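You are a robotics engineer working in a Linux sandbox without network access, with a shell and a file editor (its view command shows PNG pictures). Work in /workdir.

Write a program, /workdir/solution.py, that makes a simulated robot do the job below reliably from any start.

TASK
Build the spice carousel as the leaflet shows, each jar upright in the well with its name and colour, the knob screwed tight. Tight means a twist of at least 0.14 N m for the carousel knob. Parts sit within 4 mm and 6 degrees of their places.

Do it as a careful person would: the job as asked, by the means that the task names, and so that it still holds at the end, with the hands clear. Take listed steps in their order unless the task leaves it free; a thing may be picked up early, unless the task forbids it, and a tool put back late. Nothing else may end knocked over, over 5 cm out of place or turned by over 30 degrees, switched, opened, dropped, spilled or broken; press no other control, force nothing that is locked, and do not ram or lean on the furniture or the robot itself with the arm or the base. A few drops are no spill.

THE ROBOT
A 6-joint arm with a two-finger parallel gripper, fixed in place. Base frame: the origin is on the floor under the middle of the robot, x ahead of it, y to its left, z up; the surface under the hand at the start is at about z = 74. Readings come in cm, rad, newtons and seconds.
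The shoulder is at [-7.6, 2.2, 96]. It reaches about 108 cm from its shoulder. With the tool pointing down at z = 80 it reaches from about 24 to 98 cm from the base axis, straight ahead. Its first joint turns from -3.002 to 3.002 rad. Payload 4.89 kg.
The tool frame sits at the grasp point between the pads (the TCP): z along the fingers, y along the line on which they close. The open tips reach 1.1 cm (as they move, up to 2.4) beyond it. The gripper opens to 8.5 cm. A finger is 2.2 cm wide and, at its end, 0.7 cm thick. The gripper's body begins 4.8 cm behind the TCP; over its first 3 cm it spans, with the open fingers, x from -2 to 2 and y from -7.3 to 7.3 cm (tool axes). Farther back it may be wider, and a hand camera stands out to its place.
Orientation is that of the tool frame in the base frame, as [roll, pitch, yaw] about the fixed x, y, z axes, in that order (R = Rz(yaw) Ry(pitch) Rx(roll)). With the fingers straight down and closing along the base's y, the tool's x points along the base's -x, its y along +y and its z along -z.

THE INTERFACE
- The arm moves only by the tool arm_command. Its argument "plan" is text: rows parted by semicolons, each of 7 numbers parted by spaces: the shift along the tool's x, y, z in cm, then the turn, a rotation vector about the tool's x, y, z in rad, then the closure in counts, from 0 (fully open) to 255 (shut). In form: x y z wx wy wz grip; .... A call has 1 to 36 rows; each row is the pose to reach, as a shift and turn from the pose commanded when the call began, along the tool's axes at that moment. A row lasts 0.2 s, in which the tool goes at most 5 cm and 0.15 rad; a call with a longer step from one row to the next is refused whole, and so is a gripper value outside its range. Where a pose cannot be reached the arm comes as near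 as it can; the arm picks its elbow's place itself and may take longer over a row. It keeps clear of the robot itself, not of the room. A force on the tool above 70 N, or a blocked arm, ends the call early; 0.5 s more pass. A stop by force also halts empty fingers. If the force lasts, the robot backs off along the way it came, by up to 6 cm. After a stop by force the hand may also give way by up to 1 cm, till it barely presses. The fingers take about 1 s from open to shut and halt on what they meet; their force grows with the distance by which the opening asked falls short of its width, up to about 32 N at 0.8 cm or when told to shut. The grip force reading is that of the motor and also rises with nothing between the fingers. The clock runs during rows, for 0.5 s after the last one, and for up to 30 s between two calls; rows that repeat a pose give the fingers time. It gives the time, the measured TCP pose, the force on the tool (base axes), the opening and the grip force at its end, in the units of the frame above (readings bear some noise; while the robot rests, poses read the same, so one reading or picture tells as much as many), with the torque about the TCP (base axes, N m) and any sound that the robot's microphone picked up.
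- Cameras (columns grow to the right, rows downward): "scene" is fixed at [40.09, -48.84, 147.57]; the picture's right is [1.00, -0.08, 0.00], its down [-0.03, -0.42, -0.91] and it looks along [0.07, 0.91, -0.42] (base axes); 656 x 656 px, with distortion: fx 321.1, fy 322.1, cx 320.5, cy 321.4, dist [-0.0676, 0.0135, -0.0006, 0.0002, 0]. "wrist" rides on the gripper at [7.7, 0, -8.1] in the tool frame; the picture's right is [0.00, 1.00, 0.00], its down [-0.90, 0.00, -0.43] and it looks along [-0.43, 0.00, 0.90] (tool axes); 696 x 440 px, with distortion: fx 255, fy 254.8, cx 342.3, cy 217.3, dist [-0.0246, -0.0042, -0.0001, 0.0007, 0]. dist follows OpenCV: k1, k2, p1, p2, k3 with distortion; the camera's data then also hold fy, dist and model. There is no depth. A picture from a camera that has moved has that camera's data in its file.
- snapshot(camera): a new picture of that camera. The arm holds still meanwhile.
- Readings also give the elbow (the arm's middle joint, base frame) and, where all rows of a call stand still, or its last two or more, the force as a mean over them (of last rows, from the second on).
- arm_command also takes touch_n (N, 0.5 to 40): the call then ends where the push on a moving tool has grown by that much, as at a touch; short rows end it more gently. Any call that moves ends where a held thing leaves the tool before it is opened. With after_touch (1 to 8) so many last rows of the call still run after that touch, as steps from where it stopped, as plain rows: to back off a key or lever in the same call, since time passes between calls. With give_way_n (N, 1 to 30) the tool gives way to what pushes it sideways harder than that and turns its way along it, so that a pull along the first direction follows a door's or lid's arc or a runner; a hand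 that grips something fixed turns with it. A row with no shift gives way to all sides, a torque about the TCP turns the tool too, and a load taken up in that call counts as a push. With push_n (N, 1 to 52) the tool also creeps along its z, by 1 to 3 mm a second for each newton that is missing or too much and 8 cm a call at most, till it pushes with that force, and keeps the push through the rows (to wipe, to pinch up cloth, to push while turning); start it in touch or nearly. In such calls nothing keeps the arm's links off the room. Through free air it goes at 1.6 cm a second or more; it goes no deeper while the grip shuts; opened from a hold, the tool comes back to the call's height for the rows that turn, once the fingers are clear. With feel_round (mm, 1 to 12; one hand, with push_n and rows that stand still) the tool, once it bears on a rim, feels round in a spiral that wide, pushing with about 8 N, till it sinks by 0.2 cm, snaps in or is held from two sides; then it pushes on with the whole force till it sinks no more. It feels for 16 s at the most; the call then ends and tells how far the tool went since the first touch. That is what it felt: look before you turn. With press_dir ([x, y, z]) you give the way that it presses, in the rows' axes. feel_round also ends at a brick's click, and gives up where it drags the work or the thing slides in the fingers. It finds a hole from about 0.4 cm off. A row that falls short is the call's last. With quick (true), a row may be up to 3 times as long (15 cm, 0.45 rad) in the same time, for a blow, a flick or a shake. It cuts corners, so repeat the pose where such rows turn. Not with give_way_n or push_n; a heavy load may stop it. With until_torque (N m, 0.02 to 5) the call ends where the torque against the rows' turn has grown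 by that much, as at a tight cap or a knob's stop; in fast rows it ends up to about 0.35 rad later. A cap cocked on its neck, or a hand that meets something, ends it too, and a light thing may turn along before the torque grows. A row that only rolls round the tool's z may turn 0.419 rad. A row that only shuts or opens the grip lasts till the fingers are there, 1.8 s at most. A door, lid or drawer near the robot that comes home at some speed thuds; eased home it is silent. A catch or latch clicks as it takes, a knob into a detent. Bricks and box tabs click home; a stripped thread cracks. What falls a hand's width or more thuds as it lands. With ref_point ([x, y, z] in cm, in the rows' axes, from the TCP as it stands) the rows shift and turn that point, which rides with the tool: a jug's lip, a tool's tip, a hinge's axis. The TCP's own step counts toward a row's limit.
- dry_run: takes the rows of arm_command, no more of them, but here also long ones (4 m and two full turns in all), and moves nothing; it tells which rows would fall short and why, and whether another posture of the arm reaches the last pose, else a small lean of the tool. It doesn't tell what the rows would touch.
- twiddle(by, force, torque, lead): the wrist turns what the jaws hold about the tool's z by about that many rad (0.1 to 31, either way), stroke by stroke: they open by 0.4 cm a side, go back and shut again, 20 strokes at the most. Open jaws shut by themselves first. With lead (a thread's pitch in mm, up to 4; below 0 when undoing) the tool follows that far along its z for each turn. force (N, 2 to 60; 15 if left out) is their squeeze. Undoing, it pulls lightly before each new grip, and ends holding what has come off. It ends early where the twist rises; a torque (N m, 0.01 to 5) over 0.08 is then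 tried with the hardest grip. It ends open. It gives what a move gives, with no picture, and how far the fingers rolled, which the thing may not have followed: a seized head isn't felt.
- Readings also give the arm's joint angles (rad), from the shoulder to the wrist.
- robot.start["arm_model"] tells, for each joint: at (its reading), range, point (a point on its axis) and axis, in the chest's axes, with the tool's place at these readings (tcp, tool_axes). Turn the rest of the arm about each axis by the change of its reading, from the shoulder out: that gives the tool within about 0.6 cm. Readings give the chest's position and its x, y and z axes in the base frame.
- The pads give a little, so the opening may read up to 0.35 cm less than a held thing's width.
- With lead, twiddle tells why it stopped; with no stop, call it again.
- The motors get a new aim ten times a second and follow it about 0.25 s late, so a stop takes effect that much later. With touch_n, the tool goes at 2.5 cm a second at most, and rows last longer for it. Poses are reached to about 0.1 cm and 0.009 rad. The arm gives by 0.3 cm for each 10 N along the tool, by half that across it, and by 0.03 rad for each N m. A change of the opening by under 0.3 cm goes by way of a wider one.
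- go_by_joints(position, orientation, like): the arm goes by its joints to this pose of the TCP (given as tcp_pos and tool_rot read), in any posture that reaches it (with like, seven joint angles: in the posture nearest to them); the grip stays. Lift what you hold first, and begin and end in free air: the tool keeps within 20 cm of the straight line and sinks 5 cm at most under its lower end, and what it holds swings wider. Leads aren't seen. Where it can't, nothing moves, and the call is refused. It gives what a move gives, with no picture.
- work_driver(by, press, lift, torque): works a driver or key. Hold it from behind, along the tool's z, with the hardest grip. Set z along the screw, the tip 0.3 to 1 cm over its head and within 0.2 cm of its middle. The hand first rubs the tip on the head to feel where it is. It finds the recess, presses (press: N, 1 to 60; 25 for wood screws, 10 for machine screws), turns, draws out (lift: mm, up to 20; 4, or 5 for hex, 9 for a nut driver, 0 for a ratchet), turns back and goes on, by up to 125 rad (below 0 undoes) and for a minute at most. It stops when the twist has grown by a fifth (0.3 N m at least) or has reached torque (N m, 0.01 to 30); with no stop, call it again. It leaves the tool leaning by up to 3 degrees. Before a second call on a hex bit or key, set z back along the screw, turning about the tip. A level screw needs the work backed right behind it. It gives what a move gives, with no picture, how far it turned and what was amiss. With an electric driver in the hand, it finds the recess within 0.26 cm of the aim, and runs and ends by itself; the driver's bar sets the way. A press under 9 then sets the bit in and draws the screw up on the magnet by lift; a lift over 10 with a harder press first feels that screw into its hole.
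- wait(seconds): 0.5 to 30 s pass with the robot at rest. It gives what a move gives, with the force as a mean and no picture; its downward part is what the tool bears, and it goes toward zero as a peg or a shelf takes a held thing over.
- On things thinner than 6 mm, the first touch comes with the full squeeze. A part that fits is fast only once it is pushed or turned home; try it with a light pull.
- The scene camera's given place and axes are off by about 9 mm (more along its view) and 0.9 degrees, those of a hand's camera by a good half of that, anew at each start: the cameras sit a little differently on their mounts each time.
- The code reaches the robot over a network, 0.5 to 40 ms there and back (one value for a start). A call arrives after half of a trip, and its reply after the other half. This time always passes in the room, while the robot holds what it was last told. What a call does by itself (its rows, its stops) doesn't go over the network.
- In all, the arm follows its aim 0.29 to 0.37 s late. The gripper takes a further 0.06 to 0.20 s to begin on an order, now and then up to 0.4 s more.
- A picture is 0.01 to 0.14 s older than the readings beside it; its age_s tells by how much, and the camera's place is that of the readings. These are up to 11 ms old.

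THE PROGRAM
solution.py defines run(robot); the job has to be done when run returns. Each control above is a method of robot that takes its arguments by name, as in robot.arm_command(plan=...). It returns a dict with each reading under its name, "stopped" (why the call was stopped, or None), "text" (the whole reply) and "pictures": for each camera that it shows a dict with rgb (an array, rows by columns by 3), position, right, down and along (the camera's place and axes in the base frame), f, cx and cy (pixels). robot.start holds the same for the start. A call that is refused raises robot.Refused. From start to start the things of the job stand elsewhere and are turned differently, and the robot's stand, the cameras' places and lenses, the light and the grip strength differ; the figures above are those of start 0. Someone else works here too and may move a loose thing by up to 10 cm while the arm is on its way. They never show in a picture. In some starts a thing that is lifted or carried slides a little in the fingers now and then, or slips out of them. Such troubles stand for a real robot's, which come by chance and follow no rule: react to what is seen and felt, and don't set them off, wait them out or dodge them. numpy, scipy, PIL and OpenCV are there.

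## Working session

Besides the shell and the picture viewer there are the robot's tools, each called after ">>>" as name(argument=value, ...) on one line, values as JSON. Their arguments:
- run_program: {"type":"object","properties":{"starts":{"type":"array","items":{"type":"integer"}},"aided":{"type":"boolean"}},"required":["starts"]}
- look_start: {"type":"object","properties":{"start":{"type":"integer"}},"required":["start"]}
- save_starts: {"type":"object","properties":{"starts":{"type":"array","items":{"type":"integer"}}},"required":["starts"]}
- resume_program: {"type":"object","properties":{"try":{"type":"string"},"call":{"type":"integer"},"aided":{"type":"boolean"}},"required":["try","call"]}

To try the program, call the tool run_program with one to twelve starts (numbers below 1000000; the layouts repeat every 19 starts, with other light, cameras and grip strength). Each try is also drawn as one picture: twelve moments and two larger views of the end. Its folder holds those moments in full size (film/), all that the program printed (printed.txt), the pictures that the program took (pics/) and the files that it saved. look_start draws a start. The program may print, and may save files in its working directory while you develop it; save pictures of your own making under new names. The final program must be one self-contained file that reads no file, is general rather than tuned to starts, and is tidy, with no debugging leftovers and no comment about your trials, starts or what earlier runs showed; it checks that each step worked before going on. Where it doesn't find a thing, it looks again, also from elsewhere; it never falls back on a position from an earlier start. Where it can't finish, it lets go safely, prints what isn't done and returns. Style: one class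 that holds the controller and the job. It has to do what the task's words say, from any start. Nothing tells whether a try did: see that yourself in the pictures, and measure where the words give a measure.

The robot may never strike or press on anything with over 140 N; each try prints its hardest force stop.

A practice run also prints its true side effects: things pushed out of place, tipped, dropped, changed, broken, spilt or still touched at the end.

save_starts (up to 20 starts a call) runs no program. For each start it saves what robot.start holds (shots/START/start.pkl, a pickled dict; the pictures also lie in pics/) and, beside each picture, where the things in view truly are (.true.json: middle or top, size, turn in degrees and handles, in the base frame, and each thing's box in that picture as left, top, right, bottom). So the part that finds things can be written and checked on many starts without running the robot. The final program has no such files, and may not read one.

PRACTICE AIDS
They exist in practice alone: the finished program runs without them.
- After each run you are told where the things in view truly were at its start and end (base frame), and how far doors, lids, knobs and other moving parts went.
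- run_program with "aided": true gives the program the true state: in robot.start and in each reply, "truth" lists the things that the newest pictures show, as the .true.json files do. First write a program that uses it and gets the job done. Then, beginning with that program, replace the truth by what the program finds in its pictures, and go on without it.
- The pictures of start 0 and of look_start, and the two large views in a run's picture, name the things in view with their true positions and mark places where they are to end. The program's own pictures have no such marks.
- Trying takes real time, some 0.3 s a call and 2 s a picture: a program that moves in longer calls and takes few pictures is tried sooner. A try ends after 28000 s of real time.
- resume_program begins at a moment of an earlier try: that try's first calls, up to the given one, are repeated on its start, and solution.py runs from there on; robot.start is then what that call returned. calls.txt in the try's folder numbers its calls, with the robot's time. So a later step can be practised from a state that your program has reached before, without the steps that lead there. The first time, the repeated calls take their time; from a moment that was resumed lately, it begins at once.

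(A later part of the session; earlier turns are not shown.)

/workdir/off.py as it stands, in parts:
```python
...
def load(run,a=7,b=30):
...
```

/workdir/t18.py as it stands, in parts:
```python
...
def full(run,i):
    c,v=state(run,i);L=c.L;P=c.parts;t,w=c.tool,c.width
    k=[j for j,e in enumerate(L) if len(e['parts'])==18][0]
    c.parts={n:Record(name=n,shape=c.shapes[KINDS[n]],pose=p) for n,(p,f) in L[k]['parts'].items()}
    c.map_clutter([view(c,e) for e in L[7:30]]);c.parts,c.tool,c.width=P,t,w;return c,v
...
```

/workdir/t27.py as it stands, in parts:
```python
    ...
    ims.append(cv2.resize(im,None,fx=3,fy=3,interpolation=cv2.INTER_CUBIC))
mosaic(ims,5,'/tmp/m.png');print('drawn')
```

>>> run_program(starts=[200,201,202,203,204,205,206,207], aided=false)

```text
start 200: the program ran to its end; ended at 1144 s after 527 calls; force stops 0; side effects: none; picture: runs/027_start200/film.png
truly, at the start (base frame, cm): carousel foot middle [46.4, 48.2, 85.3], turned -70.0 degrees; brass bearing middle [41.1, 32.3, 76.0], turned -70.0 degrees; spacer tube middle [39.8, 62.9, 78.8], turned -35.0 degrees; thyme jar middle [76.4, 38.6, 78.9], turned 150.0 degrees; sage jar middle [72.4, 29.4, 78.9], turned -99.0 degrees; mint jar middle [68.1, 56.0, 78.9], turned -3.0 degrees; rosemary jar middle [66.7, 62.7, 78.9], turned 82.0 degrees; garlic jar middle [74.0, 62.9, 78.9], turned -20.0 degrees; pepper jar middle [66.6, 27.3, 78.9], turned 175.0 degrees; walnut tier middle [27.5, 34.8, 77.4], turned 0.0 degrees; paprika jar middle [60.9, 48.9, 78.9], turned 28.0 degrees; cumin jar middle [61.4, 55.6, 78.9], turned 90.0 degrees; turmeric jar middle [82.1, 28.6, 78.9], turned -2.0 degrees; cloves jar middle [57.3, 27.9, 78.9], turned -115.0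 degrees; sumac jar middle [83.6, 42.1, 78.9], turned -62.0 degrees; juniper jar middle [83.3, 56.7, 77.3], turned -87.0 degrees
truly, at the end (base frame, cm): carousel foot middle [46.4, 48.2, 85.3], turned -70.0 degrees; rosemary jar middle [41.5, 45.4, 82.5], turned 120.0 degrees; garlic jar middle [46.4, 42.4, 82.5], turned 20.0 degrees; pepper jar middle [51.4, 45.4, 82.5], turned 164.0 degrees; walnut tier middle [46.4, 48.2, 80.6], turned 0.0 degrees; paprika jar middle [51.5, 51.0, 93.7], turned 27.0 degrees; cumin jar middle [46.4, 53.9, 93.7], turned 50.0 degrees; turmeric jar middle [41.6, 51.0, 93.7], turned 117.0 degrees; cloves jar middle [41.5, 45.2, 93.7], turned -16.0 degrees; sumac jar middle [46.3, 42.4, 93.7], turned -23.0 degrees; juniper jar middle [51.4, 45.3, 93.7], turned 105.0 degrees; bamboo tier middle [46.4, 48.2, 91.8], turned 0.0 degrees; carousel knob middle [46.4, 48.2, 97.3], turned 9.0 degrees; large beech board middle [51.0, 44.5, 74.7], turned 0.0 degrees
Setback: the parts are not where they were.
Setback: stopped in row 2: the held thing left the tool; the commanded pose is now the measured one.
Setback: the cumin is not in the hand.
The carousel is built and its knob is tight.

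start 201: the program ran to its end; ended at 1197 s after 534 calls; force stops 0; side effects: none; picture: runs/027_start201/film.png
truly, at the start (base frame, cm): carousel foot middle [69.5, -35.1, 85.3], turned 180.0 degrees; brass bearing middle [42.6, -25.2, 76.0], turned 114.0 degrees; spacer tube middle [64.3, -48.5, 78.8], turned -44.0 degrees; thyme jar middle [40.9, -74.9, 76.0], turned -10.0 degrees; sage jar middle [55.5, -28.9, 78.9], turned -25.0 degrees; mint jar middle [55.7, -64.7, 78.9], turned -97.0 degrees; rosemary jar middle [67.2, -56.9, 78.9], turned 172.0 degrees; garlic jar middle [78.2, -56.3, 78.9], turned 78.0 degrees; pepper jar middle [55.7, -50.5, 78.9], turned -97.0 degrees; walnut tier middle [49.8, -12.5, 77.4], turned -90.0 degrees; paprika jar middle [52.7, -57.1, 78.9], turned 51.0 degrees; cumin jar middle [80.8, -68.6, 76.0], turned -179.0 degrees; turmeric jar middle [48.9, -48.2, 78.9], turned 121.0 degrees; cloves jar middle [72.4, -46.7, 78.9], turned -30.0 degrees; sumac jar middle [51.0, -40.0, 78.9], turned 69.0 degrees; juniper jar middle [72.0, -68.0, 77.3], turned 0.0 degrees
truly, at the end (base frame, cm): carousel foot middle [69.5, -35.1, 85.3], turned 180.0 degrees; spacer tube middle [69.5, -35.1, 86.2], turned -34.0 degrees; thyme jar middle [72.1, -40.0, 82.5], turned -125.0 degrees; rosemary jar middle [66.7, -30.2, 82.5], turned 133.0 degrees; garlic jar middle [63.8, -35.0, 82.5], turned 167.0 degrees; pepper jar middle [66.4, -40.0, 82.5], turned 82.0 degrees; walnut tier middle [69.4, -35.1, 80.6], turned -91.0 degrees; paprika jar middle [72.3, -40.0, 93.7], turned 80.0 degrees; cumin jar middle [75.3, -35.0, 93.7], turned -75.0 degrees; turmeric jar middle [72.2, -30.2, 93.7], turned -168.0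 degrees; cloves jar middle [66.6, -30.3, 93.7], turned -142.0 degrees; sumac jar middle [63.7, -35.2, 93.7], turned -1.0 degrees; juniper jar middle [66.7, -40.1, 93.7], turned -35.0 degrees; bamboo tier middle [69.5, -35.1, 91.8], turned -89.0 degrees; carousel knob middle [69.5, -35.1, 97.3], turned 113.0 degrees; large beech board middle [59.5, -36.0, 74.7], turned -90.0 degrees
The carousel is built and its knob is tight.

start 202: the program ran to its end; ended at 990 s after 448 calls; force stops 0; side effects: none; picture: runs/027_start202/film.png
truly, at the start (base frame, cm): carousel foot middle [49.8, 48.1, 85.3], turned 3.0 degrees; brass bearing middle [58.3, 23.8, 75.4], turned -59.0 degrees; spacer tube middle [40.6, 36.0, 78.8], turned 172.0 degrees; thyme jar middle [67.1, 36.4, 78.9], turned 3.0 degrees; sage jar middle [59.7, 34.2, 78.9], turned -75.0 degrees; mint jar middle [78.4, 39.5, 78.9], turned 7.0 degrees; rosemary jar middle [44.3, 26.3, 78.9], turned 8.0 degrees; garlic jar middle [43.2, 60.2, 78.9], turned -135.0 degrees; pepper jar middle [71.7, 42.4, 78.9], turned -105.0 degrees; walnut tier middle [22.5, 34.8, 77.4], turned 0.0 degrees; paprika jar middle [55.6, 63.6, 78.9], turned 90.0 degrees; cumin jar middle [72.9, 62.1, 78.9], turned -86.0 degrees; turmeric jar middle [72.9, 25.7, 78.9], turned 140.0 degrees; cloves jar middle [78.8, 48.3, 78.9], turned -82.0 degrees; sumac jar middle [77.2, 32.5, 78.9], turned 74.0 degrees; juniper jar middle [66.4, 62.1, 78.9], turned -47.0 degrees
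truly, at the end (base frame, cm): carousel foot middle [49.8, 48.1, 85.3], turned 3.0 degrees; spacer tube middle [49.8, 48.0, 86.2], turned 171.0 degrees; thyme jar middle [54.7, 51.0, 82.5], turned 125.0 degrees; sage jar middle [49.7, 53.8, 82.5], turned -105.0 degrees; mint jar middle [44.9, 50.8, 82.5], turned -73.0 degrees; rosemary jar middle [44.9, 45.1, 82.5], turned -61.0 degrees; garlic jar middle [49.9, 42.4, 82.5], turned -55.0 degrees; pepper jar middle [54.7, 45.2, 82.5], turned -167.0 degrees; walnut tier middle [49.8, 48.0, 80.6], turned 0.0 degrees; paprika jar middle [54.6, 51.0, 93.7], turned 40.0 degrees; cumin jar middle [49.6, 53.7, 93.7], turned -125.0 degrees; turmeric jar middle [44.9, 50.9, 93.7], turned -100.0 degrees; cloves jar middle [44.9, 45.1, 93.7], turned -103.0 degrees; sumac jar middle [49.8, 42.4, 93.7], turned 125.0 degrees; juniper jar middle [54.7, 45.4, 93.7], turned -77.0 degrees; bamboo tier middle [49.8, 48.0, 91.8], turned 1.0 degrees
Setback: the parts are not where they were.
The carousel is built and its knob is tight.

start 203: the program ran to its end; ended at 1015 s after 454 calls; force stops 0; side effects: none; picture: runs/027_start203/film.png
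truly, at the start (base frame, cm): carousel foot middle [51.0, 47.0, 85.3], turned 0.0 degrees; brass bearing middle [39.3, 31.9, 76.0], turned -3.0 degrees; spacer tube middle [50.6, 35.1, 78.8], turned 85.0 degrees; thyme jar middle [71.8, 47.8, 78.9], turned 129.0 degrees; sage jar middle [81.0, 26.4, 78.9], turned 136.0 degrees; mint jar middle [75.2, 40.6, 78.9], turned 23.0 degrees; rosemary jar middle [65.5, 33.0, 78.9], turned 7.0 degrees; garlic jar middle [59.7, 25.5, 78.9], turned 169.0 degrees; pepper jar middle [58.1, 58.8, 78.9], turned 28.0 degrees; walnut tier middle [27.5, 34.8, 77.4], turned 0.0 degrees; paprika jar middle [63.3, 51.8, 78.9], turned 107.0 degrees; cumin jar middle [87.1, 55.2, 77.3], turned -22.0 degrees; turmeric jar middle [66.7, 26.0, 78.9], turned 7.0 degrees; cloves jar middle [83.1, 44.2, 78.9], turned -155.0 degrees; sumac jar middle [75.6, 58.1, 78.9], turned -59.0 degrees; juniper jar middle [45.2, 60.6, 78.9], turned 81.0 degrees
truly, at the end (base frame, cm): carousel foot middle [50.9, 47.0, 85.3], turned 0.0 degrees; mint jar middle [46.0, 49.8, 82.5], turned -38.0 degrees; rosemary jar middle [46.0, 44.1, 82.5], turned 17.0 degrees; garlic jar middle [51.0, 41.3, 82.5], turned -140.0 degrees; pepper jar middle [55.9, 44.1, 82.5], turned -132.0 degrees; walnut tier middle [50.9, 47.0, 80.6], turned 0.0 degrees; paprika jar middle [55.6, 50.0, 93.7], turned 110.0 degrees; cumin jar middle [50.7, 52.6, 93.7], turned -41.0 degrees; turmeric jar middle [45.9, 49.5, 93.7], turned 119.0 degrees; cloves jar middle [46.1, 43.8, 93.7], turned -74.0 degrees; sumac jar middle [51.1, 41.3, 93.7], turned -78.0 degrees; juniper jar middle [55.9, 44.4, 93.7], turned 33.0 degrees; bamboo tier middle [50.9, 46.9, 91.8], turned 3.0 degrees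; carousel knob middle [50.9, 47.0, 97.3], turned 140.0 degrees; large beech board middle [51.0, 44.5, 74.7], turned 0.0 degrees
The carousel is built and its knob is tight.

start 204: the program ran to its end; ended at 898 s after 411 calls; force stops 0; side effects: none; picture: runs/027_start204/film.png
truly, at the start (base frame, cm): carousel foot middle [51.0, 47.0, 85.3], turned 0.0 degrees; brass bearing middle [43.1, 59.8, 76.0], turned -36.0 degrees; spacer tube middle [56.9, 35.8, 78.8], turned 164.0 degrees; thyme jar middle [57.5, 26.3, 78.9], turned 176.0 degrees; sage jar middle [62.9, 39.3, 78.9], turned -157.0 degrees; mint jar middle [83.8, 39.8, 78.9], turned 138.0 degrees; rosemary jar middle [80.1, 26.2, 78.9], turned -167.0 degrees; garlic jar middle [49.9, 58.3, 78.9], turned -95.0 degrees; pepper jar middle [64.2, 25.9, 78.9], turned 22.0 degrees; walnut tier middle [27.5, 34.8, 77.4], turned 0.0 degrees; paprika jar middle [74.8, 46.0, 78.9], turned 178.0 degrees; cumin jar middle [83.4, 54.7, 78.9], turned -123.0 degrees; turmeric jar middle [79.7, 33.0, 78.9], turned -7.0 degrees; cloves jar middle [59.2, 57.7, 78.9], turned 76.0 degrees; sumac jar middle [71.4, 38.9, 78.9], turned 90.0 degrees; juniper jar middle [76.1, 59.3, 78.9], turned 19.0 degrees
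truly, at the end (base frame, cm): sage jar middle [50.8, 52.7, 82.5], turned -66.0 degrees; mint jar middle [46.0, 49.7, 82.5], turned 68.0 degrees; rosemary jar middle [46.1, 44.0, 82.5], turned 103.0 degrees; garlic jar middle [51.0, 41.3, 82.5], turned 36.0 degrees; walnut tier middle [51.0, 46.9, 80.6], turned 0.0 degrees; paprika jar middle [55.9, 49.8, 93.7], turned 139.0 degrees; cumin jar middle [51.0, 52.6, 93.7], turned -174.0 degrees; turmeric jar middle [46.1, 49.8, 93.7], turned 92.0 degrees; cloves jar middle [46.0, 44.0, 93.7], turned 146.0 degrees; sumac jar middle [50.9, 41.3, 93.7], turned 132.0 degrees; juniper jar middle [56.0, 44.1, 93.7], turned 50.0 degrees; bamboo tier middle [51.0, 46.9, 91.8], turned 0.0 degrees; carousel knob middle [51.0, 47.0, 97.3], turned -83.0 degrees; large beech board middle [51.0, 44.5, 74.7], turned 0.0 degrees
The carousel is built and its knob is tight.

start 205: the program ran to its end; ended at 886 s after 422 calls; force stops 0; side effects: none; picture: runs/027_start205/film.png
truly, at the start (base frame, cm): carousel foot middle [56.0, 47.0, 85.3], turned 0.0 degrees; brass bearing middle [44.3, 37.3, 76.0], turned 114.0 degrees; spacer tube middle [86.5, 34.9, 78.8], turned -134.0 degrees; thyme jar middle [78.8, 47.2, 78.9], turned -156.0 degrees; sage jar middle [88.0, 49.2, 78.9], turned 64.0 degrees; mint jar middle [63.3, 33.7, 78.9], turned 51.0 degrees; rosemary jar middle [87.0, 25.5, 78.9], turned 39.0 degrees; garlic jar middle [69.9, 35.7, 78.9], turned -107.0 degrees; pepper jar middle [76.9, 27.3, 78.9], turned 96.0 degrees; walnut tier middle [32.5, 34.8, 77.4], turned 0.0 degrees; paprika jar middle [55.3, 29.0, 78.9], turned 93.0 degrees; cumin jar middle [88.0, 57.7, 78.9],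 turned -56.0 degrees; turmeric jar middle [62.5, 26.3, 78.9], turned -48.0 degrees; cloves jar middle [88.5, 41.3, 78.9], turned -153.0 degrees; sumac jar middle [55.1, 58.8, 78.9], turned 150.0 degrees; juniper jar middle [77.6, 56.1, 78.9], turned -7.0 degrees
truly, at the end (base frame, cm): carousel foot middle [56.0, 47.0, 85.3], turned 0.0 degrees; sage jar middle [56.0, 52.6, 82.5], turned -46.0 degrees; mint jar middle [51.0, 49.9, 82.5], turned -168.0 degrees; rosemary jar middle [51.1, 44.1, 82.5], turned -21.0 degrees; garlic jar middle [56.1, 41.4, 82.5], turned -56.0 degrees; pepper jar middle [60.9, 44.3, 82.5], turned 106.0 degrees; walnut tier middle [56.0, 47.0, 80.6], turned 1.0 degrees; paprika jar middle [60.9, 49.7, 93.7], turned 134.0 degrees; cumin jar middle [56.0, 52.6, 93.7], turned -157.0 degrees; turmeric jar middle [51.1, 50.0, 93.7], turned 48.0 degrees; cloves jar middle [50.9, 44.3, 93.7], turned -73.0 degrees; sumac jar middle [55.9, 41.4, 93.7], turned -83.0 degrees; juniper jar middle [60.7, 44.1, 93.7], turned 7.0 degrees; bamboo tier middle [55.9, 47.0, 91.8], turned -1.0 degrees; carousel knob middle [56.0, 47.0, 97.3], turned 168.0 degrees; large beech board middle [56.0, 44.5, 74.7], turned 0.0 degrees
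Setback: the parts are not where they were.
The carousel is built and its knob is tight.

start 206: the program ran to its end; ended at 1000 s after 461 calls; force stops 0; side effects: none; picture: runs/027_start206/film.png
truly, at the start (base frame, cm): carousel foot middle [53.3, 25.0, 85.3], turned -131.0 degrees; brass bearing middle [56.7, 43.0, 76.0], turned 73.0 degrees; spacer tube middle [42.4, 29.8, 78.8], turned 152.0 degrees; thyme jar middle [78.6, 8.6, 78.9], turned 49.0 degrees; sage jar middle [76.3, 15.6, 78.9], turned 63.0 degrees; mint jar middle [73.3, 23.2, 78.9], turned -149.0 degrees; rosemary jar middle [72.1, 43.0, 78.9], turned -147.0 degrees; garlic jar middle [58.8, 12.9, 78.9], turned -156.0 degrees; pepper jar middle [79.7, 31.3, 78.9], turned 51.0 degrees; walnut tier middle [37.0, 40.5, 77.4], turned -45.0 degrees; paprika jar middle [91.9, 12.8, 78.8], turned -111.0 degrees; cumin jar middle [100.9, 16.7, 76.0], turned 53.0 degrees; turmeric jar middle [70.4, -2.2, 78.9], turned -50.0 degrees; cloves jar middle [63.1, 2.5, 78.9], turned -67.0 degrees; sumac jar middle [67.0, 17.5, 78.9], turned 75.0 degrees; juniper jar middle [86.3, 27.3, 78.9], turned 36.0 degrees
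truly, at the end (base frame, cm): carousel foot middle [53.3, 25.0, 85.3], turned -131.0 degrees; thyme jar middle [58.7, 23.8, 82.5], turned 130.0 degrees; rosemary jar middle [47.7, 26.4, 82.5], turned 154.0 degrees; garlic jar middle [49.3, 20.8, 82.5], turned 165.0 degrees; pepper jar middle [54.8, 19.7, 82.5], turned 164.0 degrees; walnut tier middle [53.2, 25.0, 80.6], turned -43.0 degrees; paprika jar middle [58.6, 23.7, 93.7], turned -39.0 degrees; cumin jar middle [57.1, 29.1, 93.7], turned -18.0 degrees; turmeric jar middle [51.8, 30.5, 93.7], turned 1.0 degrees; cloves jar middle [47.7, 26.3, 93.7], turned -66.0 degrees; sumac jar middle [49.2, 20.9, 93.7], turned -165.0 degrees; juniper jar middle [54.8, 19.5, 93.7], turned -54.0 degrees; bamboo tier middle [53.2, 25.0, 91.8], turned -44.0 degrees; carousel knob middle [53.3, 25.0, 97.3], turned -85.0 degrees; large beech board middle [60.5, 30.8, 74.7], turned -45.0 degrees
The carousel is built and its knob is tight.

start 207: the program ran to its end; ended at 1057 s after 480 calls; force stops 0; side effects: none; picture: runs/027_start207/film.png
truly, at the start (base frame, cm): carousel foot middle [60.6, -20.4, 85.3], turned 145.0 degrees; brass bearing middle [36.5, -14.0, 76.0], turned -61.0 degrees; spacer tube middle [45.1, -43.7, 78.8], turned 14.0 degrees; thyme jar middle [42.7, -26.9, 78.9], turned 168.0 degrees; sage jar middle [73.2, -48.6, 78.9], turned 11.0 degrees; mint jar middle [86.5, -60.5, 76.0], turned 150.0 degrees; rosemary jar middle [46.3, -38.4, 78.9], turned -107.0 degrees; garlic jar middle [66.1, -35.5, 78.9], turned -90.0 degrees; pepper jar middle [35.8, -40.2, 78.9], turned 156.0 degrees; walnut tier middle [44.8, 2.5, 77.4], turned -90.0 degrees; paprika jar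 middle [55.8, -37.3, 78.9], turned 74.0 degrees; cumin jar middle [65.5, -51.7, 78.9], turned -26.0 degrees; turmeric jar middle [40.5, -53.0, 78.9], turned 116.0 degrees; cloves jar middle [49.7, -51.4, 78.9], turned -118.0 degrees; sumac jar middle [66.7, -43.7, 78.9], turned 1.0 degrees; juniper jar middle [73.3, -33.9, 78.9], turned -14.0 degrees
truly, at the end (base frame, cm): carousel foot middle [60.6, -20.4, 85.3], turned 145.0 degrees; sage jar middle [66.3, -20.4, 82.5], turned 61.0 degrees; mint jar middle [63.6, -15.6, 82.5], turned 113.0 degrees; rosemary jar middle [57.8, -15.5, 82.5], turned 167.0 degrees; garlic jar middle [55.0, -20.1, 82.5], turned -79.0 degrees; walnut tier middle [60.6, -20.3, 80.6], turned -91.0 degrees; paprika jar middle [63.4, -25.4, 93.7], turned 114.0 degrees; cumin jar middle [66.3, -20.3, 93.7], turned -54.0 degrees; turmeric jar middle [63.5, -15.5, 93.7], turned -174.0 degrees; cloves jar middle [57.8, -15.5, 93.7], turned -118.0 degrees; sumac jar middle [54.9, -20.3, 93.7], turned -60.0 degrees; juniper jar middle [57.8, -25.2, 93.7], turned -105.0 degrees; bamboo tier middle [60.6, -20.4, 91.8], turned -90.0 degrees; carousel knob middle [60.6, -20.4, 97.3], turned -82.0 degrees; large beech board middle [54.5, -21.0, 74.7], turned -90.0 degrees
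Setback: stopped in row 8: the held thing left the tool; the commanded pose is now the measured one.
The carousel is built and its knob is tight.
```

View /workdir/runs/027_start202/film.png

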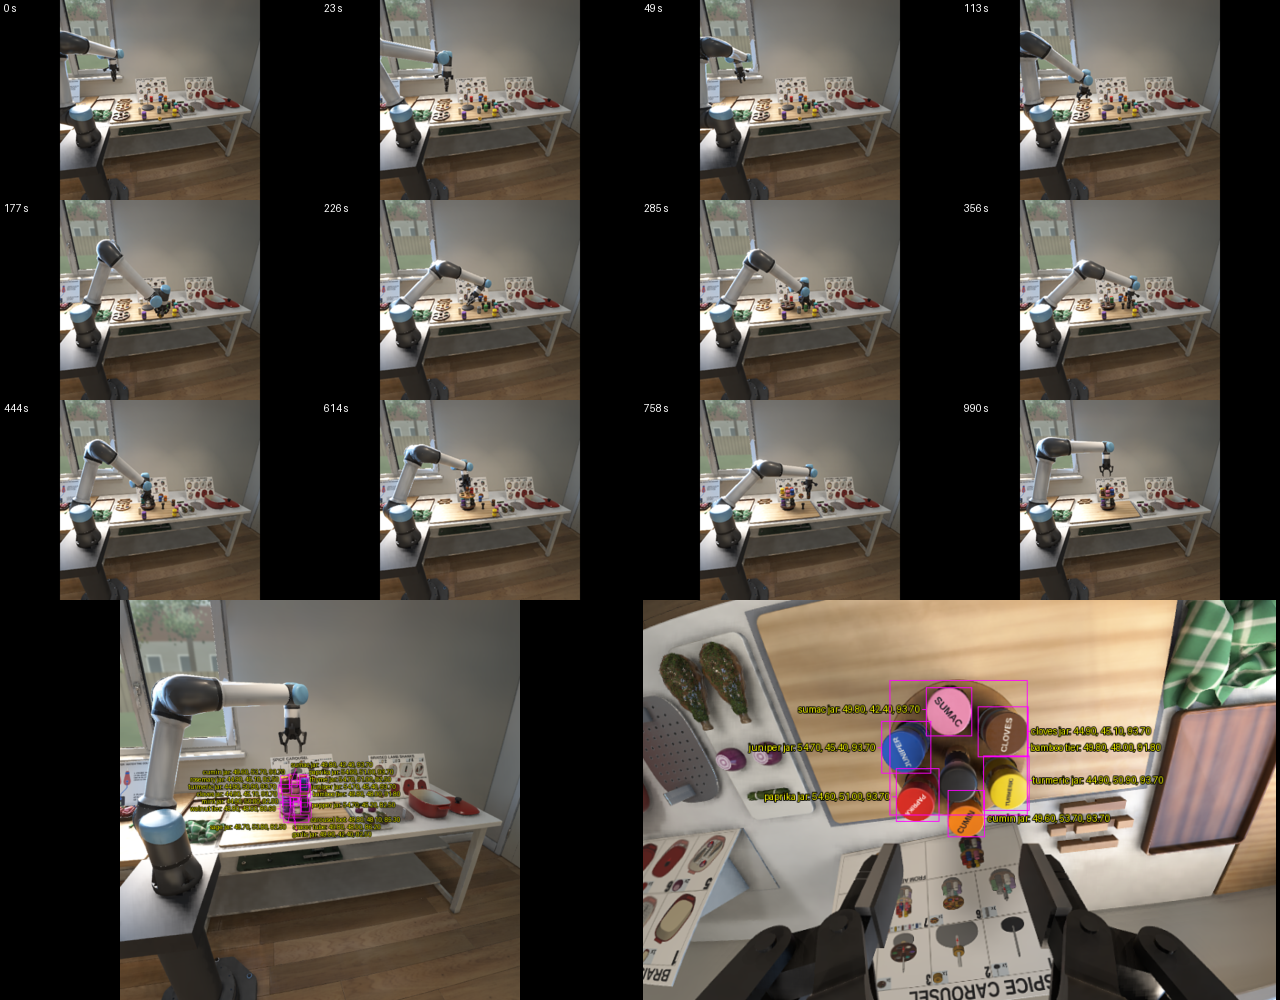

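```bash
cd /workdir; ls runs/027_start202 runs/027_start202/film; for d in runs/027_start*; do echo "$d: $(grep -i twiddle $d/calls.txt | tail -3 | cut -c1-220 | tr '\n' '|')"; done | cut -c1-700; cat runs/027_start202/printed.txt
```

```text
runs/027_start202:
calls.txt
film
film.png
pics
printed.txt
solution.py

runs/027_start202/film:
00_0s.png
01_23s.png
02_49s.png
03_113s.png
04_177s.png
05_226s.png
06_285s.png
07_356s.png
08_444s.png
09_614s.png
10_758s.png
11_990s.png
runs/027_start200: 517 1101.8 s twiddle|518 1124.7 s twiddle|519 1137.2 s twiddle|
runs/027_start201: 524 1154.9 s twiddle|525 1178.0 s twiddle|526 1190.6 s twiddle|
runs/027_start202: 438 945.4 s twiddle|439 969.8 s twiddle|440 982.9 s twiddle|
runs/027_start203: 444 971.0 s twiddle|445 994.7 s twiddle|446 1007.9 s twiddle|
runs/027_start204: 401 853.9 s twiddle|402 878.0 s twiddle|403 891.3 s twiddle|
runs/027_start205: 412 842.7 s twiddle|413 866.6 s twiddle|414 879.1 s twiddle|
runs/027_start206: 451 956.6 s twiddle|452 979.7 s twiddle|453 992.6 s twiddle|
runs/027_start207: 470 1012.3 s twiddle|471 1036.5 s twiddle|472 1049.4 s twiddle|
Setback: the parts are not where they were.
The carousel is built and its knob is tight.
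```

```bash
cd /workdir; md5sum solution.py
```

```text
2171fbc23f36a25d1753321f66a572c7  solution.py
```

>>> run_program(starts=[208,209,210,211,212,213,214,215], aided=false)

```text
start 208: the program ran to its end; ended at 902 s after 412 calls; force stops 0; side effects: none; picture: runs/028_start208/film.png
truly, at the start (base frame, cm): carousel foot middle [51.0, 52.0, 85.3], turned 0.0 degrees; brass bearing middle [65.1, 31.8, 76.0], turned -73.0 degrees; spacer tube middle [45.0, 33.2, 78.8], turned 159.0 degrees; thyme jar middle [43.8, 40.8, 78.9], turned -41.0 degrees; sage jar middle [78.7, 51.9, 78.9], turned 121.0 degrees; mint jar middle [74.1, 37.2, 78.9], turned 114.0 degrees; rosemary jar middle [63.5, 48.3, 78.9], turned -142.0 degrees; garlic jar middle [72.8, 60.0, 78.9], turned 67.0 degrees; pepper jar middle [51.2, 30.5, 78.9], turned -168.0 degrees; walnut tier middle [27.5, 39.8, 77.4], turned 0.0 degrees; paprika jar middle [53.7, 64.0, 78.9], turned -138.0 degrees; cumin jar middle [79.7, 61.1, 78.9], turned 0.0 degrees; turmeric jar middle [85.7, 65.0, 78.9], turned -3.0 degrees; cloves jar middle [77.0, 30.4, 78.9], turned 81.0 degrees; sumac jar middle [62.8, 55.8, 78.9], turned 39.0 degrees; juniper jar middle [70.6, 67.9, 78.9], turned -127.0 degrees
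truly, at the end (base frame, cm): sage jar middle [50.9, 57.8, 82.5], turned 90.0 degrees; mint jar middle [45.9, 54.8, 82.5], turned 23.0 degrees; rosemary jar middle [45.9, 49.2, 82.5], turned 168.0 degrees; garlic jar middle [50.9, 46.4, 82.5], turned 67.0 degrees; walnut tier middle [50.9, 52.0, 80.6], turned 0.0 degrees; paprika jar middle [55.9, 54.6, 93.7], turned -160.0 degrees; cumin jar middle [50.9, 57.7, 93.7], turned 93.0 degrees; turmeric jar middle [45.8, 54.9, 93.7], turned -45.0 degrees; cloves jar middle [45.8, 49.2, 93.7], turned 165.0 degrees; sumac jar middle [50.7, 46.3, 93.7], turned -114.0 degrees; juniper jar middle [55.7, 49.1, 93.7], turned -77.0 degrees; bamboo tier middle [50.9, 51.9, 91.8], turned -1.0 degrees; carousel knob middle [50.9, 52.0, 97.3], turned -95.0 degrees; large beech board middle [51.0, 49.5, 74.7], turned 0.0 degrees
The carousel is built and its knob is tight.

start 209: the program ran to its end; ended at 917 s after 425 calls; force stops 0; side effects: none; picture: runs/028_start209/film.png
truly, at the start (base frame, cm): carousel foot middle [41.0, 57.0, 85.3], turned 0.0 degrees; brass bearing middle [29.4, 38.1, 76.0], turned 119.0 degrees; spacer tube middle [68.6, 52.4, 78.8], turned 137.0 degrees; thyme jar middle [51.2, 72.1, 78.9], turned -23.0 degrees; sage jar middle [72.6, 36.7, 78.9], turned -86.0 degrees; mint jar middle [73.9, 51.8, 78.9], turned -173.0 degrees; rosemary jar middle [29.6, 49.9, 78.9], turned -93.0 degrees; garlic jar middle [64.1, 62.3, 78.9], turned 29.0 degrees; pepper jar middle [63.2, 36.6, 78.9], turned 5.0 degrees; walnut tier middle [17.5, 44.8, 77.4], turned 0.0 degrees; paprika jar middle [30.5, 68.2, 78.9], turned 16.0 degrees; cumin jar middle [72.3, 70.9, 78.9],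 turned -70.0 degrees; turmeric jar middle [47.7, 44.1, 78.9], turned -60.0 degrees; cloves jar middle [56.1, 37.9, 78.9], turned -143.0 degrees; sumac jar middle [71.2, 62.3, 78.9], turned -165.0 degrees; juniper jar middle [65.6, 72.5, 78.9], turned 158.0 degrees
truly, at the end (base frame, cm): rosemary jar middle [36.0, 54.3, 82.5], turned -50.0 degrees; walnut tier middle [41.0, 57.0, 80.6], turned -1.0 degrees; paprika jar middle [45.9, 59.7, 93.7], turned 36.0 degrees; cumin jar middle [41.1, 62.5, 93.7], turned -130.0 degrees; turmeric jar middle [36.2, 59.8, 93.7], turned -132.0 degrees; cloves jar middle [36.0, 54.1, 93.7], turned -54.0 degrees; sumac jar middle [40.8, 51.2, 93.7], turned -105.0 degrees; juniper jar middle [45.9, 53.9, 93.7], turned -153.0 degrees; bamboo tier middle [41.0, 56.9, 91.8], turned -1.0 degrees; carousel knob middle [41.0, 57.0, 97.3], turned -65.0 degrees; large beech board middle [41.0, 54.5, 74.7], turned 0.0 degrees
The carousel is built and its knob is tight.

start 210: the program ran to its end; ended at 1079 s after 496 calls; force stops 0; side effects: none; picture: runs/028_start210/film.png
truly, at the start (base frame, cm): carousel foot middle [46.1, 51.5, 85.3], turned -1.0 degrees; brass bearing middle [60.1, 39.7, 76.0], turned -86.0 degrees; spacer tube middle [39.8, 40.5, 78.8], turned -35.0 degrees; thyme jar middle [49.7, 63.5, 78.9], turned -132.0 degrees; sage jar middle [76.1, 29.8, 78.9], turned -152.0 degrees; mint jar middle [74.7, 44.9, 78.9], turned -8.0 degrees; rosemary jar middle [60.7, 33.2, 78.9], turned -101.0 degrees; garlic jar middle [85.4, 68.0, 76.0], turned 91.0 degrees; pepper jar middle [39.1, 62.5, 78.9], turned -108.0 degrees; walnut tier middle [22.5, 39.5, 77.4], turned -1.0 degrees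; paprika jar middle [68.0, 38.6, 78.9], turned -22.0 degrees; cumin jar middle [59.0, 67.4, 78.9], turned 18.0 degrees; turmeric jar middle [67.6, 53.3, 78.9], turned -104.0 degrees; cloves jar middle [59.9, 48.6, 78.9], turned -173.0 degrees; sumac jar middle [68.0, 30.8, 78.9], turned -147.0 degrees; juniper jar middle [73.4, 61.4, 78.9], turned -78.0 degrees
truly, at the end (base frame, cm): paprika jar middle [50.9, 54.3, 93.7], turned -43.0 degrees; cumin jar middle [46.0, 57.0, 93.7], turned 96.0 degrees; turmeric jar middle [41.1, 54.2, 93.7], turned -164.0 degrees; cloves jar middle [41.0, 48.5, 93.7], turned 137.0 degrees; sumac jar middle [45.9, 45.8, 93.7], turned -95.0 degrees; juniper jar middle [50.9, 48.7, 93.7], turned -46.0 degrees; bamboo tier middle [46.0, 51.4, 91.8], turned 0.0 degrees; carousel knob middle [46.0, 51.5, 97.3], turned 95.0 degrees; large beech board middle [46.1, 49.0, 74.7], turned -1.0 degrees
The carousel is built and its knob is tight.

start 211: the program ran to its end; ended at 978 s after 437 calls; force stops 0; side effects: none; picture: runs/028_start211/film.png
truly, at the start (base frame, cm): carousel foot middle [46.3, 56.5, 85.3], turned -1.0 degrees; brass bearing middle [39.4, 33.4, 75.4], turned -70.0 degrees; spacer tube middle [74.3, 40.7, 78.8], turned 61.0 degrees; thyme jar middle [68.4, 34.9, 78.9], turned -128.0 degrees; sage jar middle [67.7, 42.6, 78.9], turned -169.0 degrees; mint jar middle [56.9, 64.5, 78.9], turned 105.0 degrees; rosemary jar middle [76.5, 34.6, 78.9], turned -93.0 degrees; garlic jar middle [48.5, 71.2, 78.9], turned 124.0 degrees; pepper jar middle [68.8, 63.4, 78.9], turned -164.0 degrees; walnut tier middle [22.7, 44.6, 77.4], turned -1.0 degrees; paprika jar middle [35.2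, 50.5, 78.9], turned -10.0 degrees; cumin jar middle [59.7, 56.1, 78.9], turned -172.0 degrees; turmeric jar middle [75.0, 58.8, 78.9], turned -2.0 degrees; cloves jar middle [81.2, 68.2, 78.8], turned 48.0 degrees; sumac jar middle [59.1, 42.6, 78.9], turned 178.0 degrees; juniper jar middle [71.5, 48.9, 78.9], turned -79.0 degrees
truly, at the end (base frame, cm): paprika jar middle [51.2, 59.3, 93.7], turned -10.0 degrees; cumin jar middle [46.4, 62.3, 93.7], turned 148.0 degrees; turmeric jar middle [41.5, 59.3, 93.7], turned -82.0 degrees; cloves jar middle [41.3, 53.7, 93.7], turned 134.0 degrees; sumac jar middle [46.2, 50.8, 93.7], turned -139.0 degrees; juniper jar middle [51.2, 53.5, 93.7], turned -99.0 degrees; bamboo tier middle [46.3, 56.5, 91.8], turned 0.0 degrees; carousel knob middle [46.3, 56.6, 97.3], turned 129.0 degrees; large beech board middle [46.3, 54.0, 74.7], turned -1.0 degrees
The carousel is built and its knob is tight.

start 212: the program ran to its end; ended at 870 s after 404 calls; force stops 0; side effects: none; picture: runs/028_start212/film.png
truly, at the start (base frame, cm): carousel foot middle [46.4, 54.1, 85.3], turned 8.0 degrees; brass bearing middle [41.7, 26.3, 76.0], turned 109.0 degrees; spacer tube middle [46.8, 25.9, 78.8], turned -35.0 degrees; thyme jar middle [49.3, 42.4, 78.9], turned 96.0 degrees; sage jar middle [67.9, 40.6, 78.9], turned -50.0 degrees; mint jar middle [60.4, 46.5, 78.9], turned -5.0 degrees; rosemary jar middle [64.8, 27.7, 78.9], turned 56.0 degrees; garlic jar middle [67.1, 49.0, 78.9], turned -121.0 degrees; pepper jar middle [73.4, 26.1, 78.9], turned -172.0 degrees; walnut tier middle [22.5, 34.8, 77.4], turned 0.0 degrees; paprika jar middle [78.2, 61.2, 78.9], turned 20.0 degrees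; cumin jar middle [59.3, 62.2, 78.9], turned -14.0 degrees; turmeric jar middle [57.1, 40.7, 78.9], turned -6.0 degrees; cloves jar middle [42.1, 37.2, 78.9], turned -120.0 degrees; sumac jar middle [53.1, 25.7, 78.9], turned -11.0 degrees; juniper jar middle [76.2, 52.8, 78.9], turned 94.0 degrees
truly, at the end (base frame, cm): carousel foot middle [46.4, 54.1, 85.3], turned 8.0 degrees; sage jar middle [46.5, 59.8, 82.5], turned -51.0 degrees; mint jar middle [41.7, 57.0, 82.5], turned 133.0 degrees; rosemary jar middle [41.5, 51.3, 82.5], turned 5.0 degrees; garlic jar middle [46.3, 48.4, 82.5], turned -62.0 degrees; walnut tier middle [46.4, 54.1, 80.6], turned -1.0 degrees; paprika jar middle [51.5, 56.9, 93.7], turned 17.0 degrees; cumin jar middle [46.4, 59.8, 93.7], turned 45.0 degrees; turmeric jar middle [41.4, 56.9, 93.7], turned 113.0 degrees; cloves jar middle [41.5, 51.2, 93.7], turned -31.0 degrees; sumac jar middle [46.3, 48.3, 93.7], turned 78.0 degrees; juniper jar middle [51.3, 51.3, 93.7], turned 83.0 degrees; bamboo tier middle [46.4, 54.1, 91.8], turned 0.0 degrees; carousel knob middle [46.4, 54.1, 97.3], turned -97.0 degrees; large beech board middle [46.0, 44.5, 74.7], turned 0.0 degrees; spice carousel leaflet middle [59.2, 77.9, 87.3], turned -1.0 degrees
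The carousel is built and its knob is tight.

start 213: the program ran to its end; ended at 1022 s after 475 calls; force stops 0; side effects: none; picture: runs/028_start213/film.png
truly, at the start (base frame, cm): carousel foot middle [80.9, 37.2, 85.3], turned 141.0 degrees; brass bearing middle [77.3, 15.6, 76.0], turned -109.0 degrees; spacer tube middle [63.4, 11.2, 78.8], turned 156.0 degrees; thyme jar middle [101.0, 14.4, 78.9], turned 98.0 degrees; sage jar middle [70.1, 21.1, 78.9], turned -60.0 degrees; mint jar middle [97.8, 26.9, 78.9], turned -151.0 degrees; rosemary jar middle [83.5, 22.4, 78.9], turned 112.0 degrees; garlic jar middle [73.8, 2.7, 78.9], turned -53.0 degrees; pepper jar middle [56.5, 17.5, 78.9], turned -112.0 degrees; walnut tier middle [51.1, 33.4, 77.4], turned -45.0 degrees; paprika jar middle [92.7, 21.6, 78.9], turned 60.0 degrees; cumin jar middle [93.8, 4.3, 78.9], turned 128.0 degrees; turmeric jar middle [86.3, -9.5, 78.9], turned -67.0 degrees; cloves jar middle [109.2, 13.2, 77.3], turned -152.0 degrees; sumac jar middle [105.4, 19.7, 78.9], turned 125.0 degrees; juniper jar middle [89.4, 27.2, 78.9], turned -57.0 degrees
truly, at the end (base frame, cm): carousel foot middle [80.9, 37.2, 85.3], turned 141.0 degrees; mint jar middle [79.4, 42.7, 82.5], turned 150.0 degrees; rosemary jar middle [75.5, 38.5, 82.5], turned 86.0 degrees; garlic jar middle [77.0, 33.1, 82.5], turned 58.0 degrees; walnut tier middle [80.9, 37.2, 80.6], turned -44.0 degrees; paprika jar middle [86.4, 35.7, 93.7], turned 50.0 degrees; cumin jar middle [84.9, 41.2, 93.7], turned 89.0 degrees; turmeric jar middle [79.4, 42.6, 93.7], turned 13.0 degrees; cloves jar middle [75.4, 38.6, 93.7], turned -9.0 degrees; sumac jar middle [76.8, 33.1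, 93.7], turned 66.0 degrees; juniper jar middle [82.4, 31.6, 93.7], turned -106.0 degrees; bamboo tier middle [80.9, 37.2, 91.8], turned -45.0 degrees; carousel knob middle [80.9, 37.2, 97.3], turned 63.0 degrees; large beech board middle [74.6, 23.7, 74.7], turned -45.0 degrees; spice carousel leaflet middle [108.8, 40.3, 87.3], turned -47.0 degrees; short oak bar middle [74.2, 55.9, 75.1], turned -45.0 degrees
Setback: the parts are not where they were.
The carousel is built and its knob is tight.

start 214: the program ran to its end; ended at 1358 s after 594 calls; force stops 0; side effects: none; picture: runs/028_start214/film.png
truly, at the start (base frame, cm): carousel foot middle [46.0, 52.0, 85.3], turned 0.0 degrees; brass bearing middle [57.1, 39.5, 76.0], turned 2.0 degrees; spacer tube middle [49.2, 40.9, 78.8], turned -152.0 degrees; thyme jar middle [67.6, 38.0, 78.9], turned 7.0 degrees; sage jar middle [45.1, 34.4, 78.9], turned 11.0 degrees; mint jar middle [75.9, 61.1, 78.9], turned -69.0 degrees; rosemary jar middle [57.5, 32.9, 78.9], turned -82.0 degrees; garlic jar middle [82.5, 57.2, 77.2], turned -84.0 degrees; pepper jar middle [63.4, 45.6, 78.9], turned -166.0 degrees; walnut tier middle [27.0, 38.2, 77.4], turned 97.0 degrees; paprika jar middle [60.5, 53.4, 78.9], turned 7.0 degrees; cumin jar middle [84.1, 68.5, 76.0], turned 98.0 degrees; turmeric jar middle [77.4, 42.6, 78.9], turned 124.0 degrees; cloves jar middle [53.2, 63.1, 78.9], turned -31.0 degrees; sumac jar middle [78.9, 32.5, 78.9], turned -57.0 degrees; juniper jar middle [64.5, 62.2, 78.9], turned 87.0 degrees
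truly, at the end (base frame, cm): carousel foot middle [46.0, 52.0, 85.3], turned 0.0 degrees; sage jar middle [45.9, 57.8, 82.5], turned -98.0 degrees; mint jar middle [41.1, 55.0, 82.5], turned -56.0 degrees; rosemary jar middle [41.1, 49.3, 82.5], turned -152.0 degrees; walnut tier middle [46.0, 52.0, 80.6], turned 0.0 degrees; paprika jar middle [50.8, 55.0, 93.7], turned 34.0 degrees; cumin jar middle [45.9, 57.7, 93.7], turned 113.0 degrees; turmeric jar middle [41.0, 54.8, 93.7], turned -116.0 degrees; cloves jar middle [41.2, 48.9, 93.7], turned 31.0 degrees; sumac jar middle [46.1, 46.4, 93.7], turned 175.0 degrees; juniper jar middle [51.0, 49.2, 93.7], turned 57.0 degrees; bamboo tier middle [46.0, 51.9, 91.8], turned 1.0 degrees; carousel knob middle [46.0, 52.0, 97.3], turned 114.0 degrees; large beech board middle [46.0, 49.5, 74.7], turned 0.0 degrees
Setback: stopped in row 3: the force on the tool changed by as much as was asked; the commanded pose now lies on the row's line, as far along as the tool got.
Setback: stopped in row 4: the held thing left the tool; the commanded pose is now the measured one.
The carousel is built and its knob is tight.

start 215: the program ran to its end; ended at 1260 s after 573 calls; force stops 0; side effects: none; picture: runs/028_start215/film.png
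truly, at the start (base frame, cm): carousel foot middle [70.4, 18.3, 85.3], turned -98.0 degrees; brass bearing middle [84.8, 16.2, 75.5], turned 3.0 degrees; spacer tube middle [45.4, 4.5, 78.8], turned 91.0 degrees; thyme jar middle [57.4, -1.5, 78.9], turned 72.0 degrees; sage jar middle [82.6, 25.3, 78.9], turned -49.0 degrees; mint jar middle [60.1, -13.2, 78.9], turned 122.0 degrees; rosemary jar middle [48.0, 20.1, 78.9], turned 64.0 degrees; garlic jar middle [76.9, -3.3, 78.9], turned -5.0 degrees; pepper jar middle [71.6, -17.6, 77.2], turned -172.0 degrees; walnut tier middle [54.8, 42.5, 77.4], turned -90.0 degrees; paprika jar middle [49.2, -5.6, 78.9], turned -55.0 degrees; cumin jar middle [59.0, 4.3, 78.9], turned 178.0 degrees; turmeric jar middle [88.2, -16.1, 76.0], turned 128.0 degrees; cloves jar middle [83.2, -4.0, 78.9], turned 42.0 degrees; sumac jar middle [56.5, 11.9, 78.9], turned -87.0 degrees; juniper jar middle [83.1, 8.0, 78.9], turned -108.0 degrees
truly, at the end (base frame, cm): carousel foot middle [70.3, 18.3, 85.3], turned -98.0 degrees; thyme jar middle [73.3, 13.4, 82.5], turned 85.0 degrees; garlic jar middle [64.7, 18.2, 82.5], turned 55.0 degrees; pepper jar middle [67.5, 13.4, 82.5], turned -116.0 degrees; walnut tier middle [70.3, 18.2, 80.6], turned -90.0 degrees; paprika jar middle [72.9, 13.3, 93.7], turned -66.0 degrees; cumin jar middle [76.0, 18.1, 93.7], turned -113.0 degrees; turmeric jar middle [73.2, 23.1, 93.7], turned 81.0 degrees; cloves jar middle [67.5, 23.3, 93.7], turned 152.0 degrees; sumac jar middle [64.5, 18.4, 93.7], turned -60.0 degrees; juniper jar middle [67.2, 13.4, 93.7], turned 172.0 degrees; bamboo tier middle [70.3, 18.3, 91.8], turned -92.0 degrees; carousel knob middle [70.3, 18.3, 97.3],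 turned -120.0 degrees; large beech board middle [64.5, 19.0, 74.7], turned -90.0 degrees; spice carousel leaflet middle [101.0, 7.8, 87.3], turned -81.0 degrees
The carousel is built and its knob is tight.
```

```bash
cd /workdir; ls runs/028_start210/pics | tail -6; ls runs/028_start210/pics | wc -l; cat runs/028_start210/pics/$(ls runs/028_start210/pics | grep json | tail -1); echo; grep -c . runs/028_start214/calls.txt; sed -n 1,3p runs/028_start214/calls.txt
```

```text
525_wrist.json
525_wrist.png
538_wrist.json
538_wrist.png
541_wrist.json
541_wrist.png
300
{"position": [39.32, 47.57, 112.73], "right": [-0.5036, 0.8639, 0.0035], "down": [0.7834, 0.4548, 0.4236], "along": [0.3643, 0.2161, -0.9059], "f": 255.0, "cx": 342.3, "cy": 217.3, "fy": 254.8, "dist": [-0.0246, -0.0042, -0.0001, 0.0007, 0], "model": "radial", "age_s": 0.04}
594
1 4.9 s arm_command
2 4.9 s snapshot
3 7.0 s arm_command
```

View /workdir/runs/028_start210/film.png

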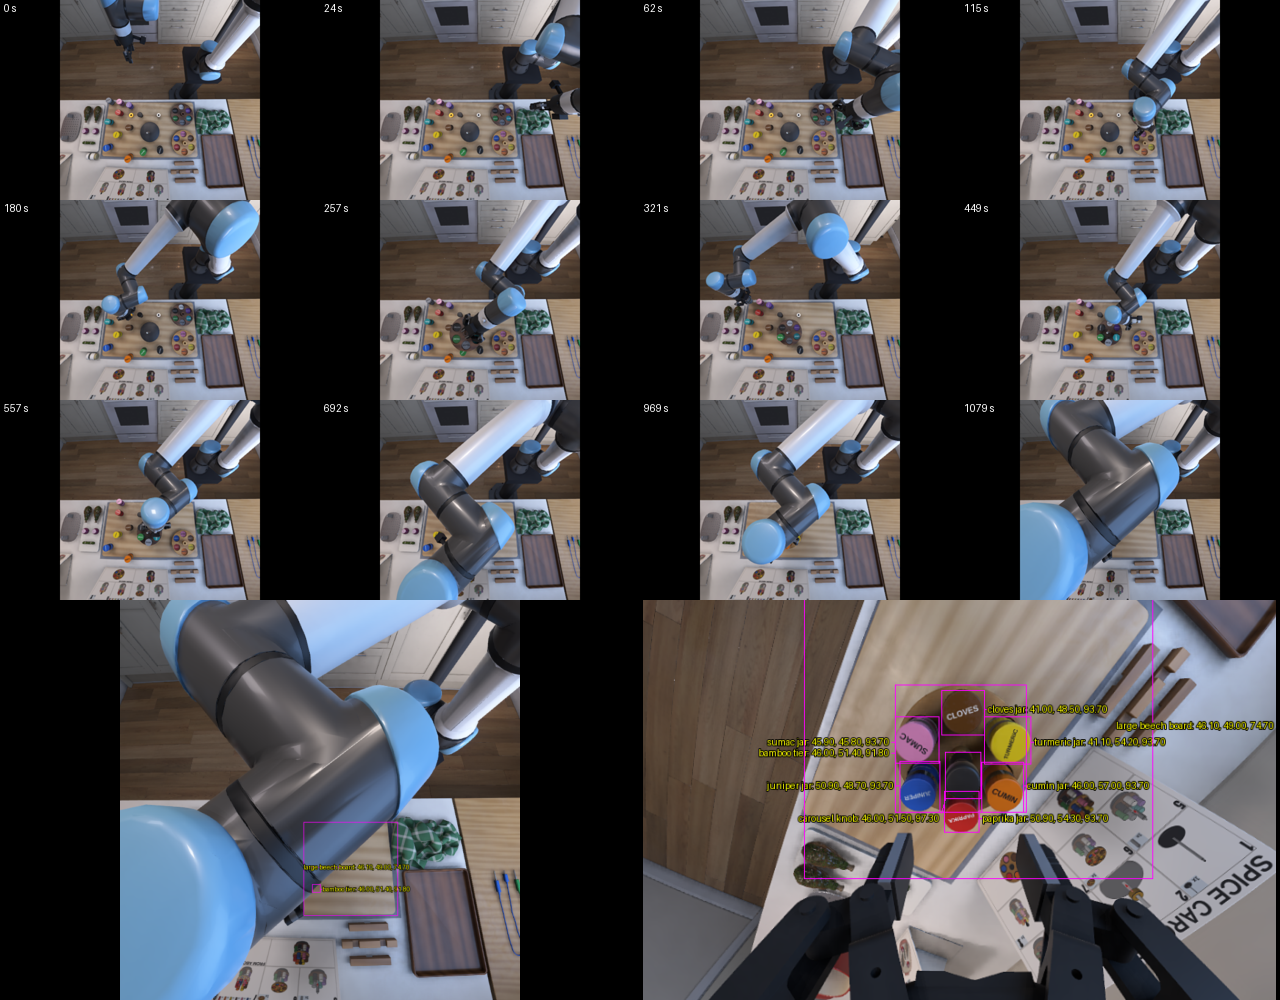

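```bash
cd /workdir && cat > lower.py <<'EOF'
import sys,glob,json,numpy as np,cv2
T={200:(46.4,48.2,0),201:(69.5,-35.1,-90),202:(49.8,48.1,0),203:(51,47,0),204:(51,47,0),205:(56,47,0),206:(53.3,25,-45),207:(60.6,-20.4,-90),
208:(51,52,0),209:(41,57,0),210:(46.1,51.5,-1),211:(46.3,56.5,-1),212:(46.4,54.1,0),213:(80.9,37.2,-45),214:(46,52,0),215:(70.4,18.3,-90)}
names=["garlic","pepper","thyme","sage","mint","rosemary"]
COL=np.array([(227,236,238),(49,52,54),(65,140,76),(144,152,159),(53,161,162),(119,80,175)],float)
def proj(j,P):
    d=P-np.array(j['position']); z=d@j['along']
    return np.stack([j['f']*(d@j['right'])/z+j['cx'],j['f']*(d@j['down'])/z+j['cy']],-1),z
tiles=[]
for s,(x,y,yaw) in T.items():
    d=glob.glob(f'runs/0*_start{s}')[-1]
    a=np.radians(yaw)+(np.arange(6)-1.5)*np.pi/3
    P=np.c_[x+5.7*np.cos(a),y+5.7*np.sin(a),np.full(6,86.1)]
    best=None
    for f in sorted(glob.glob(d+'/pics/*wrist.json')):
        j=json.load(open(f)); px,z=proj(j,P)
        if z.min()<5 or z.max()>32: continue
        im=cv2.imread(f[:-4]+'png'); h,w=im.shape[:2]
        if px.min()<15 or px[:,0].max()>w-15 or px[:,1].max()>h-15: continue
        c=np.array([np.median(im[int(v)-9:int(v)+9,int(u)-9:int(u)+9].reshape(-1,3),0)[::-1] for u,v in px])
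        g=np.log((c+30)/(COL+30)); e=np.abs(g-np.median(g,0)).mean()
        if best is None or e<best[0]: best=(e,im,px,f)
    e,im,px,f=best
    c=px.mean(0); r=1.6*np.abs(px-c).max(); k=190/r
    M=np.array([[k,0,190-k*c[0]],[0,k,190-k*c[1]]]); t=cv2.warpAffine(im,M,(380,380),flags=cv2.INTER_CUBIC)
    for n,p in zip(names,px):
        q=(M@np.r_[p,1]).astype(int); cv2.drawMarker(t,tuple(map(int,q)),(0,0,255),cv2.MARKER_CROSS,8); cv2.putText(t,n[:4],(int(q[0])-15,int(q[1])+22),0,0.45,(0,255,255),1)
    cv2.putText(t,f"{s} #{f.split('/')[-1][:3]}",(5,18),0,0.6,(255,255,255),2); tiles.append(t)
cv2.imwrite('/tmp/m.png',np.vstack([np.hstack(tiles[i:i+4]) for i in range(0,16,4)]))
EOF
python lower.py
```

```text
(no output)
```

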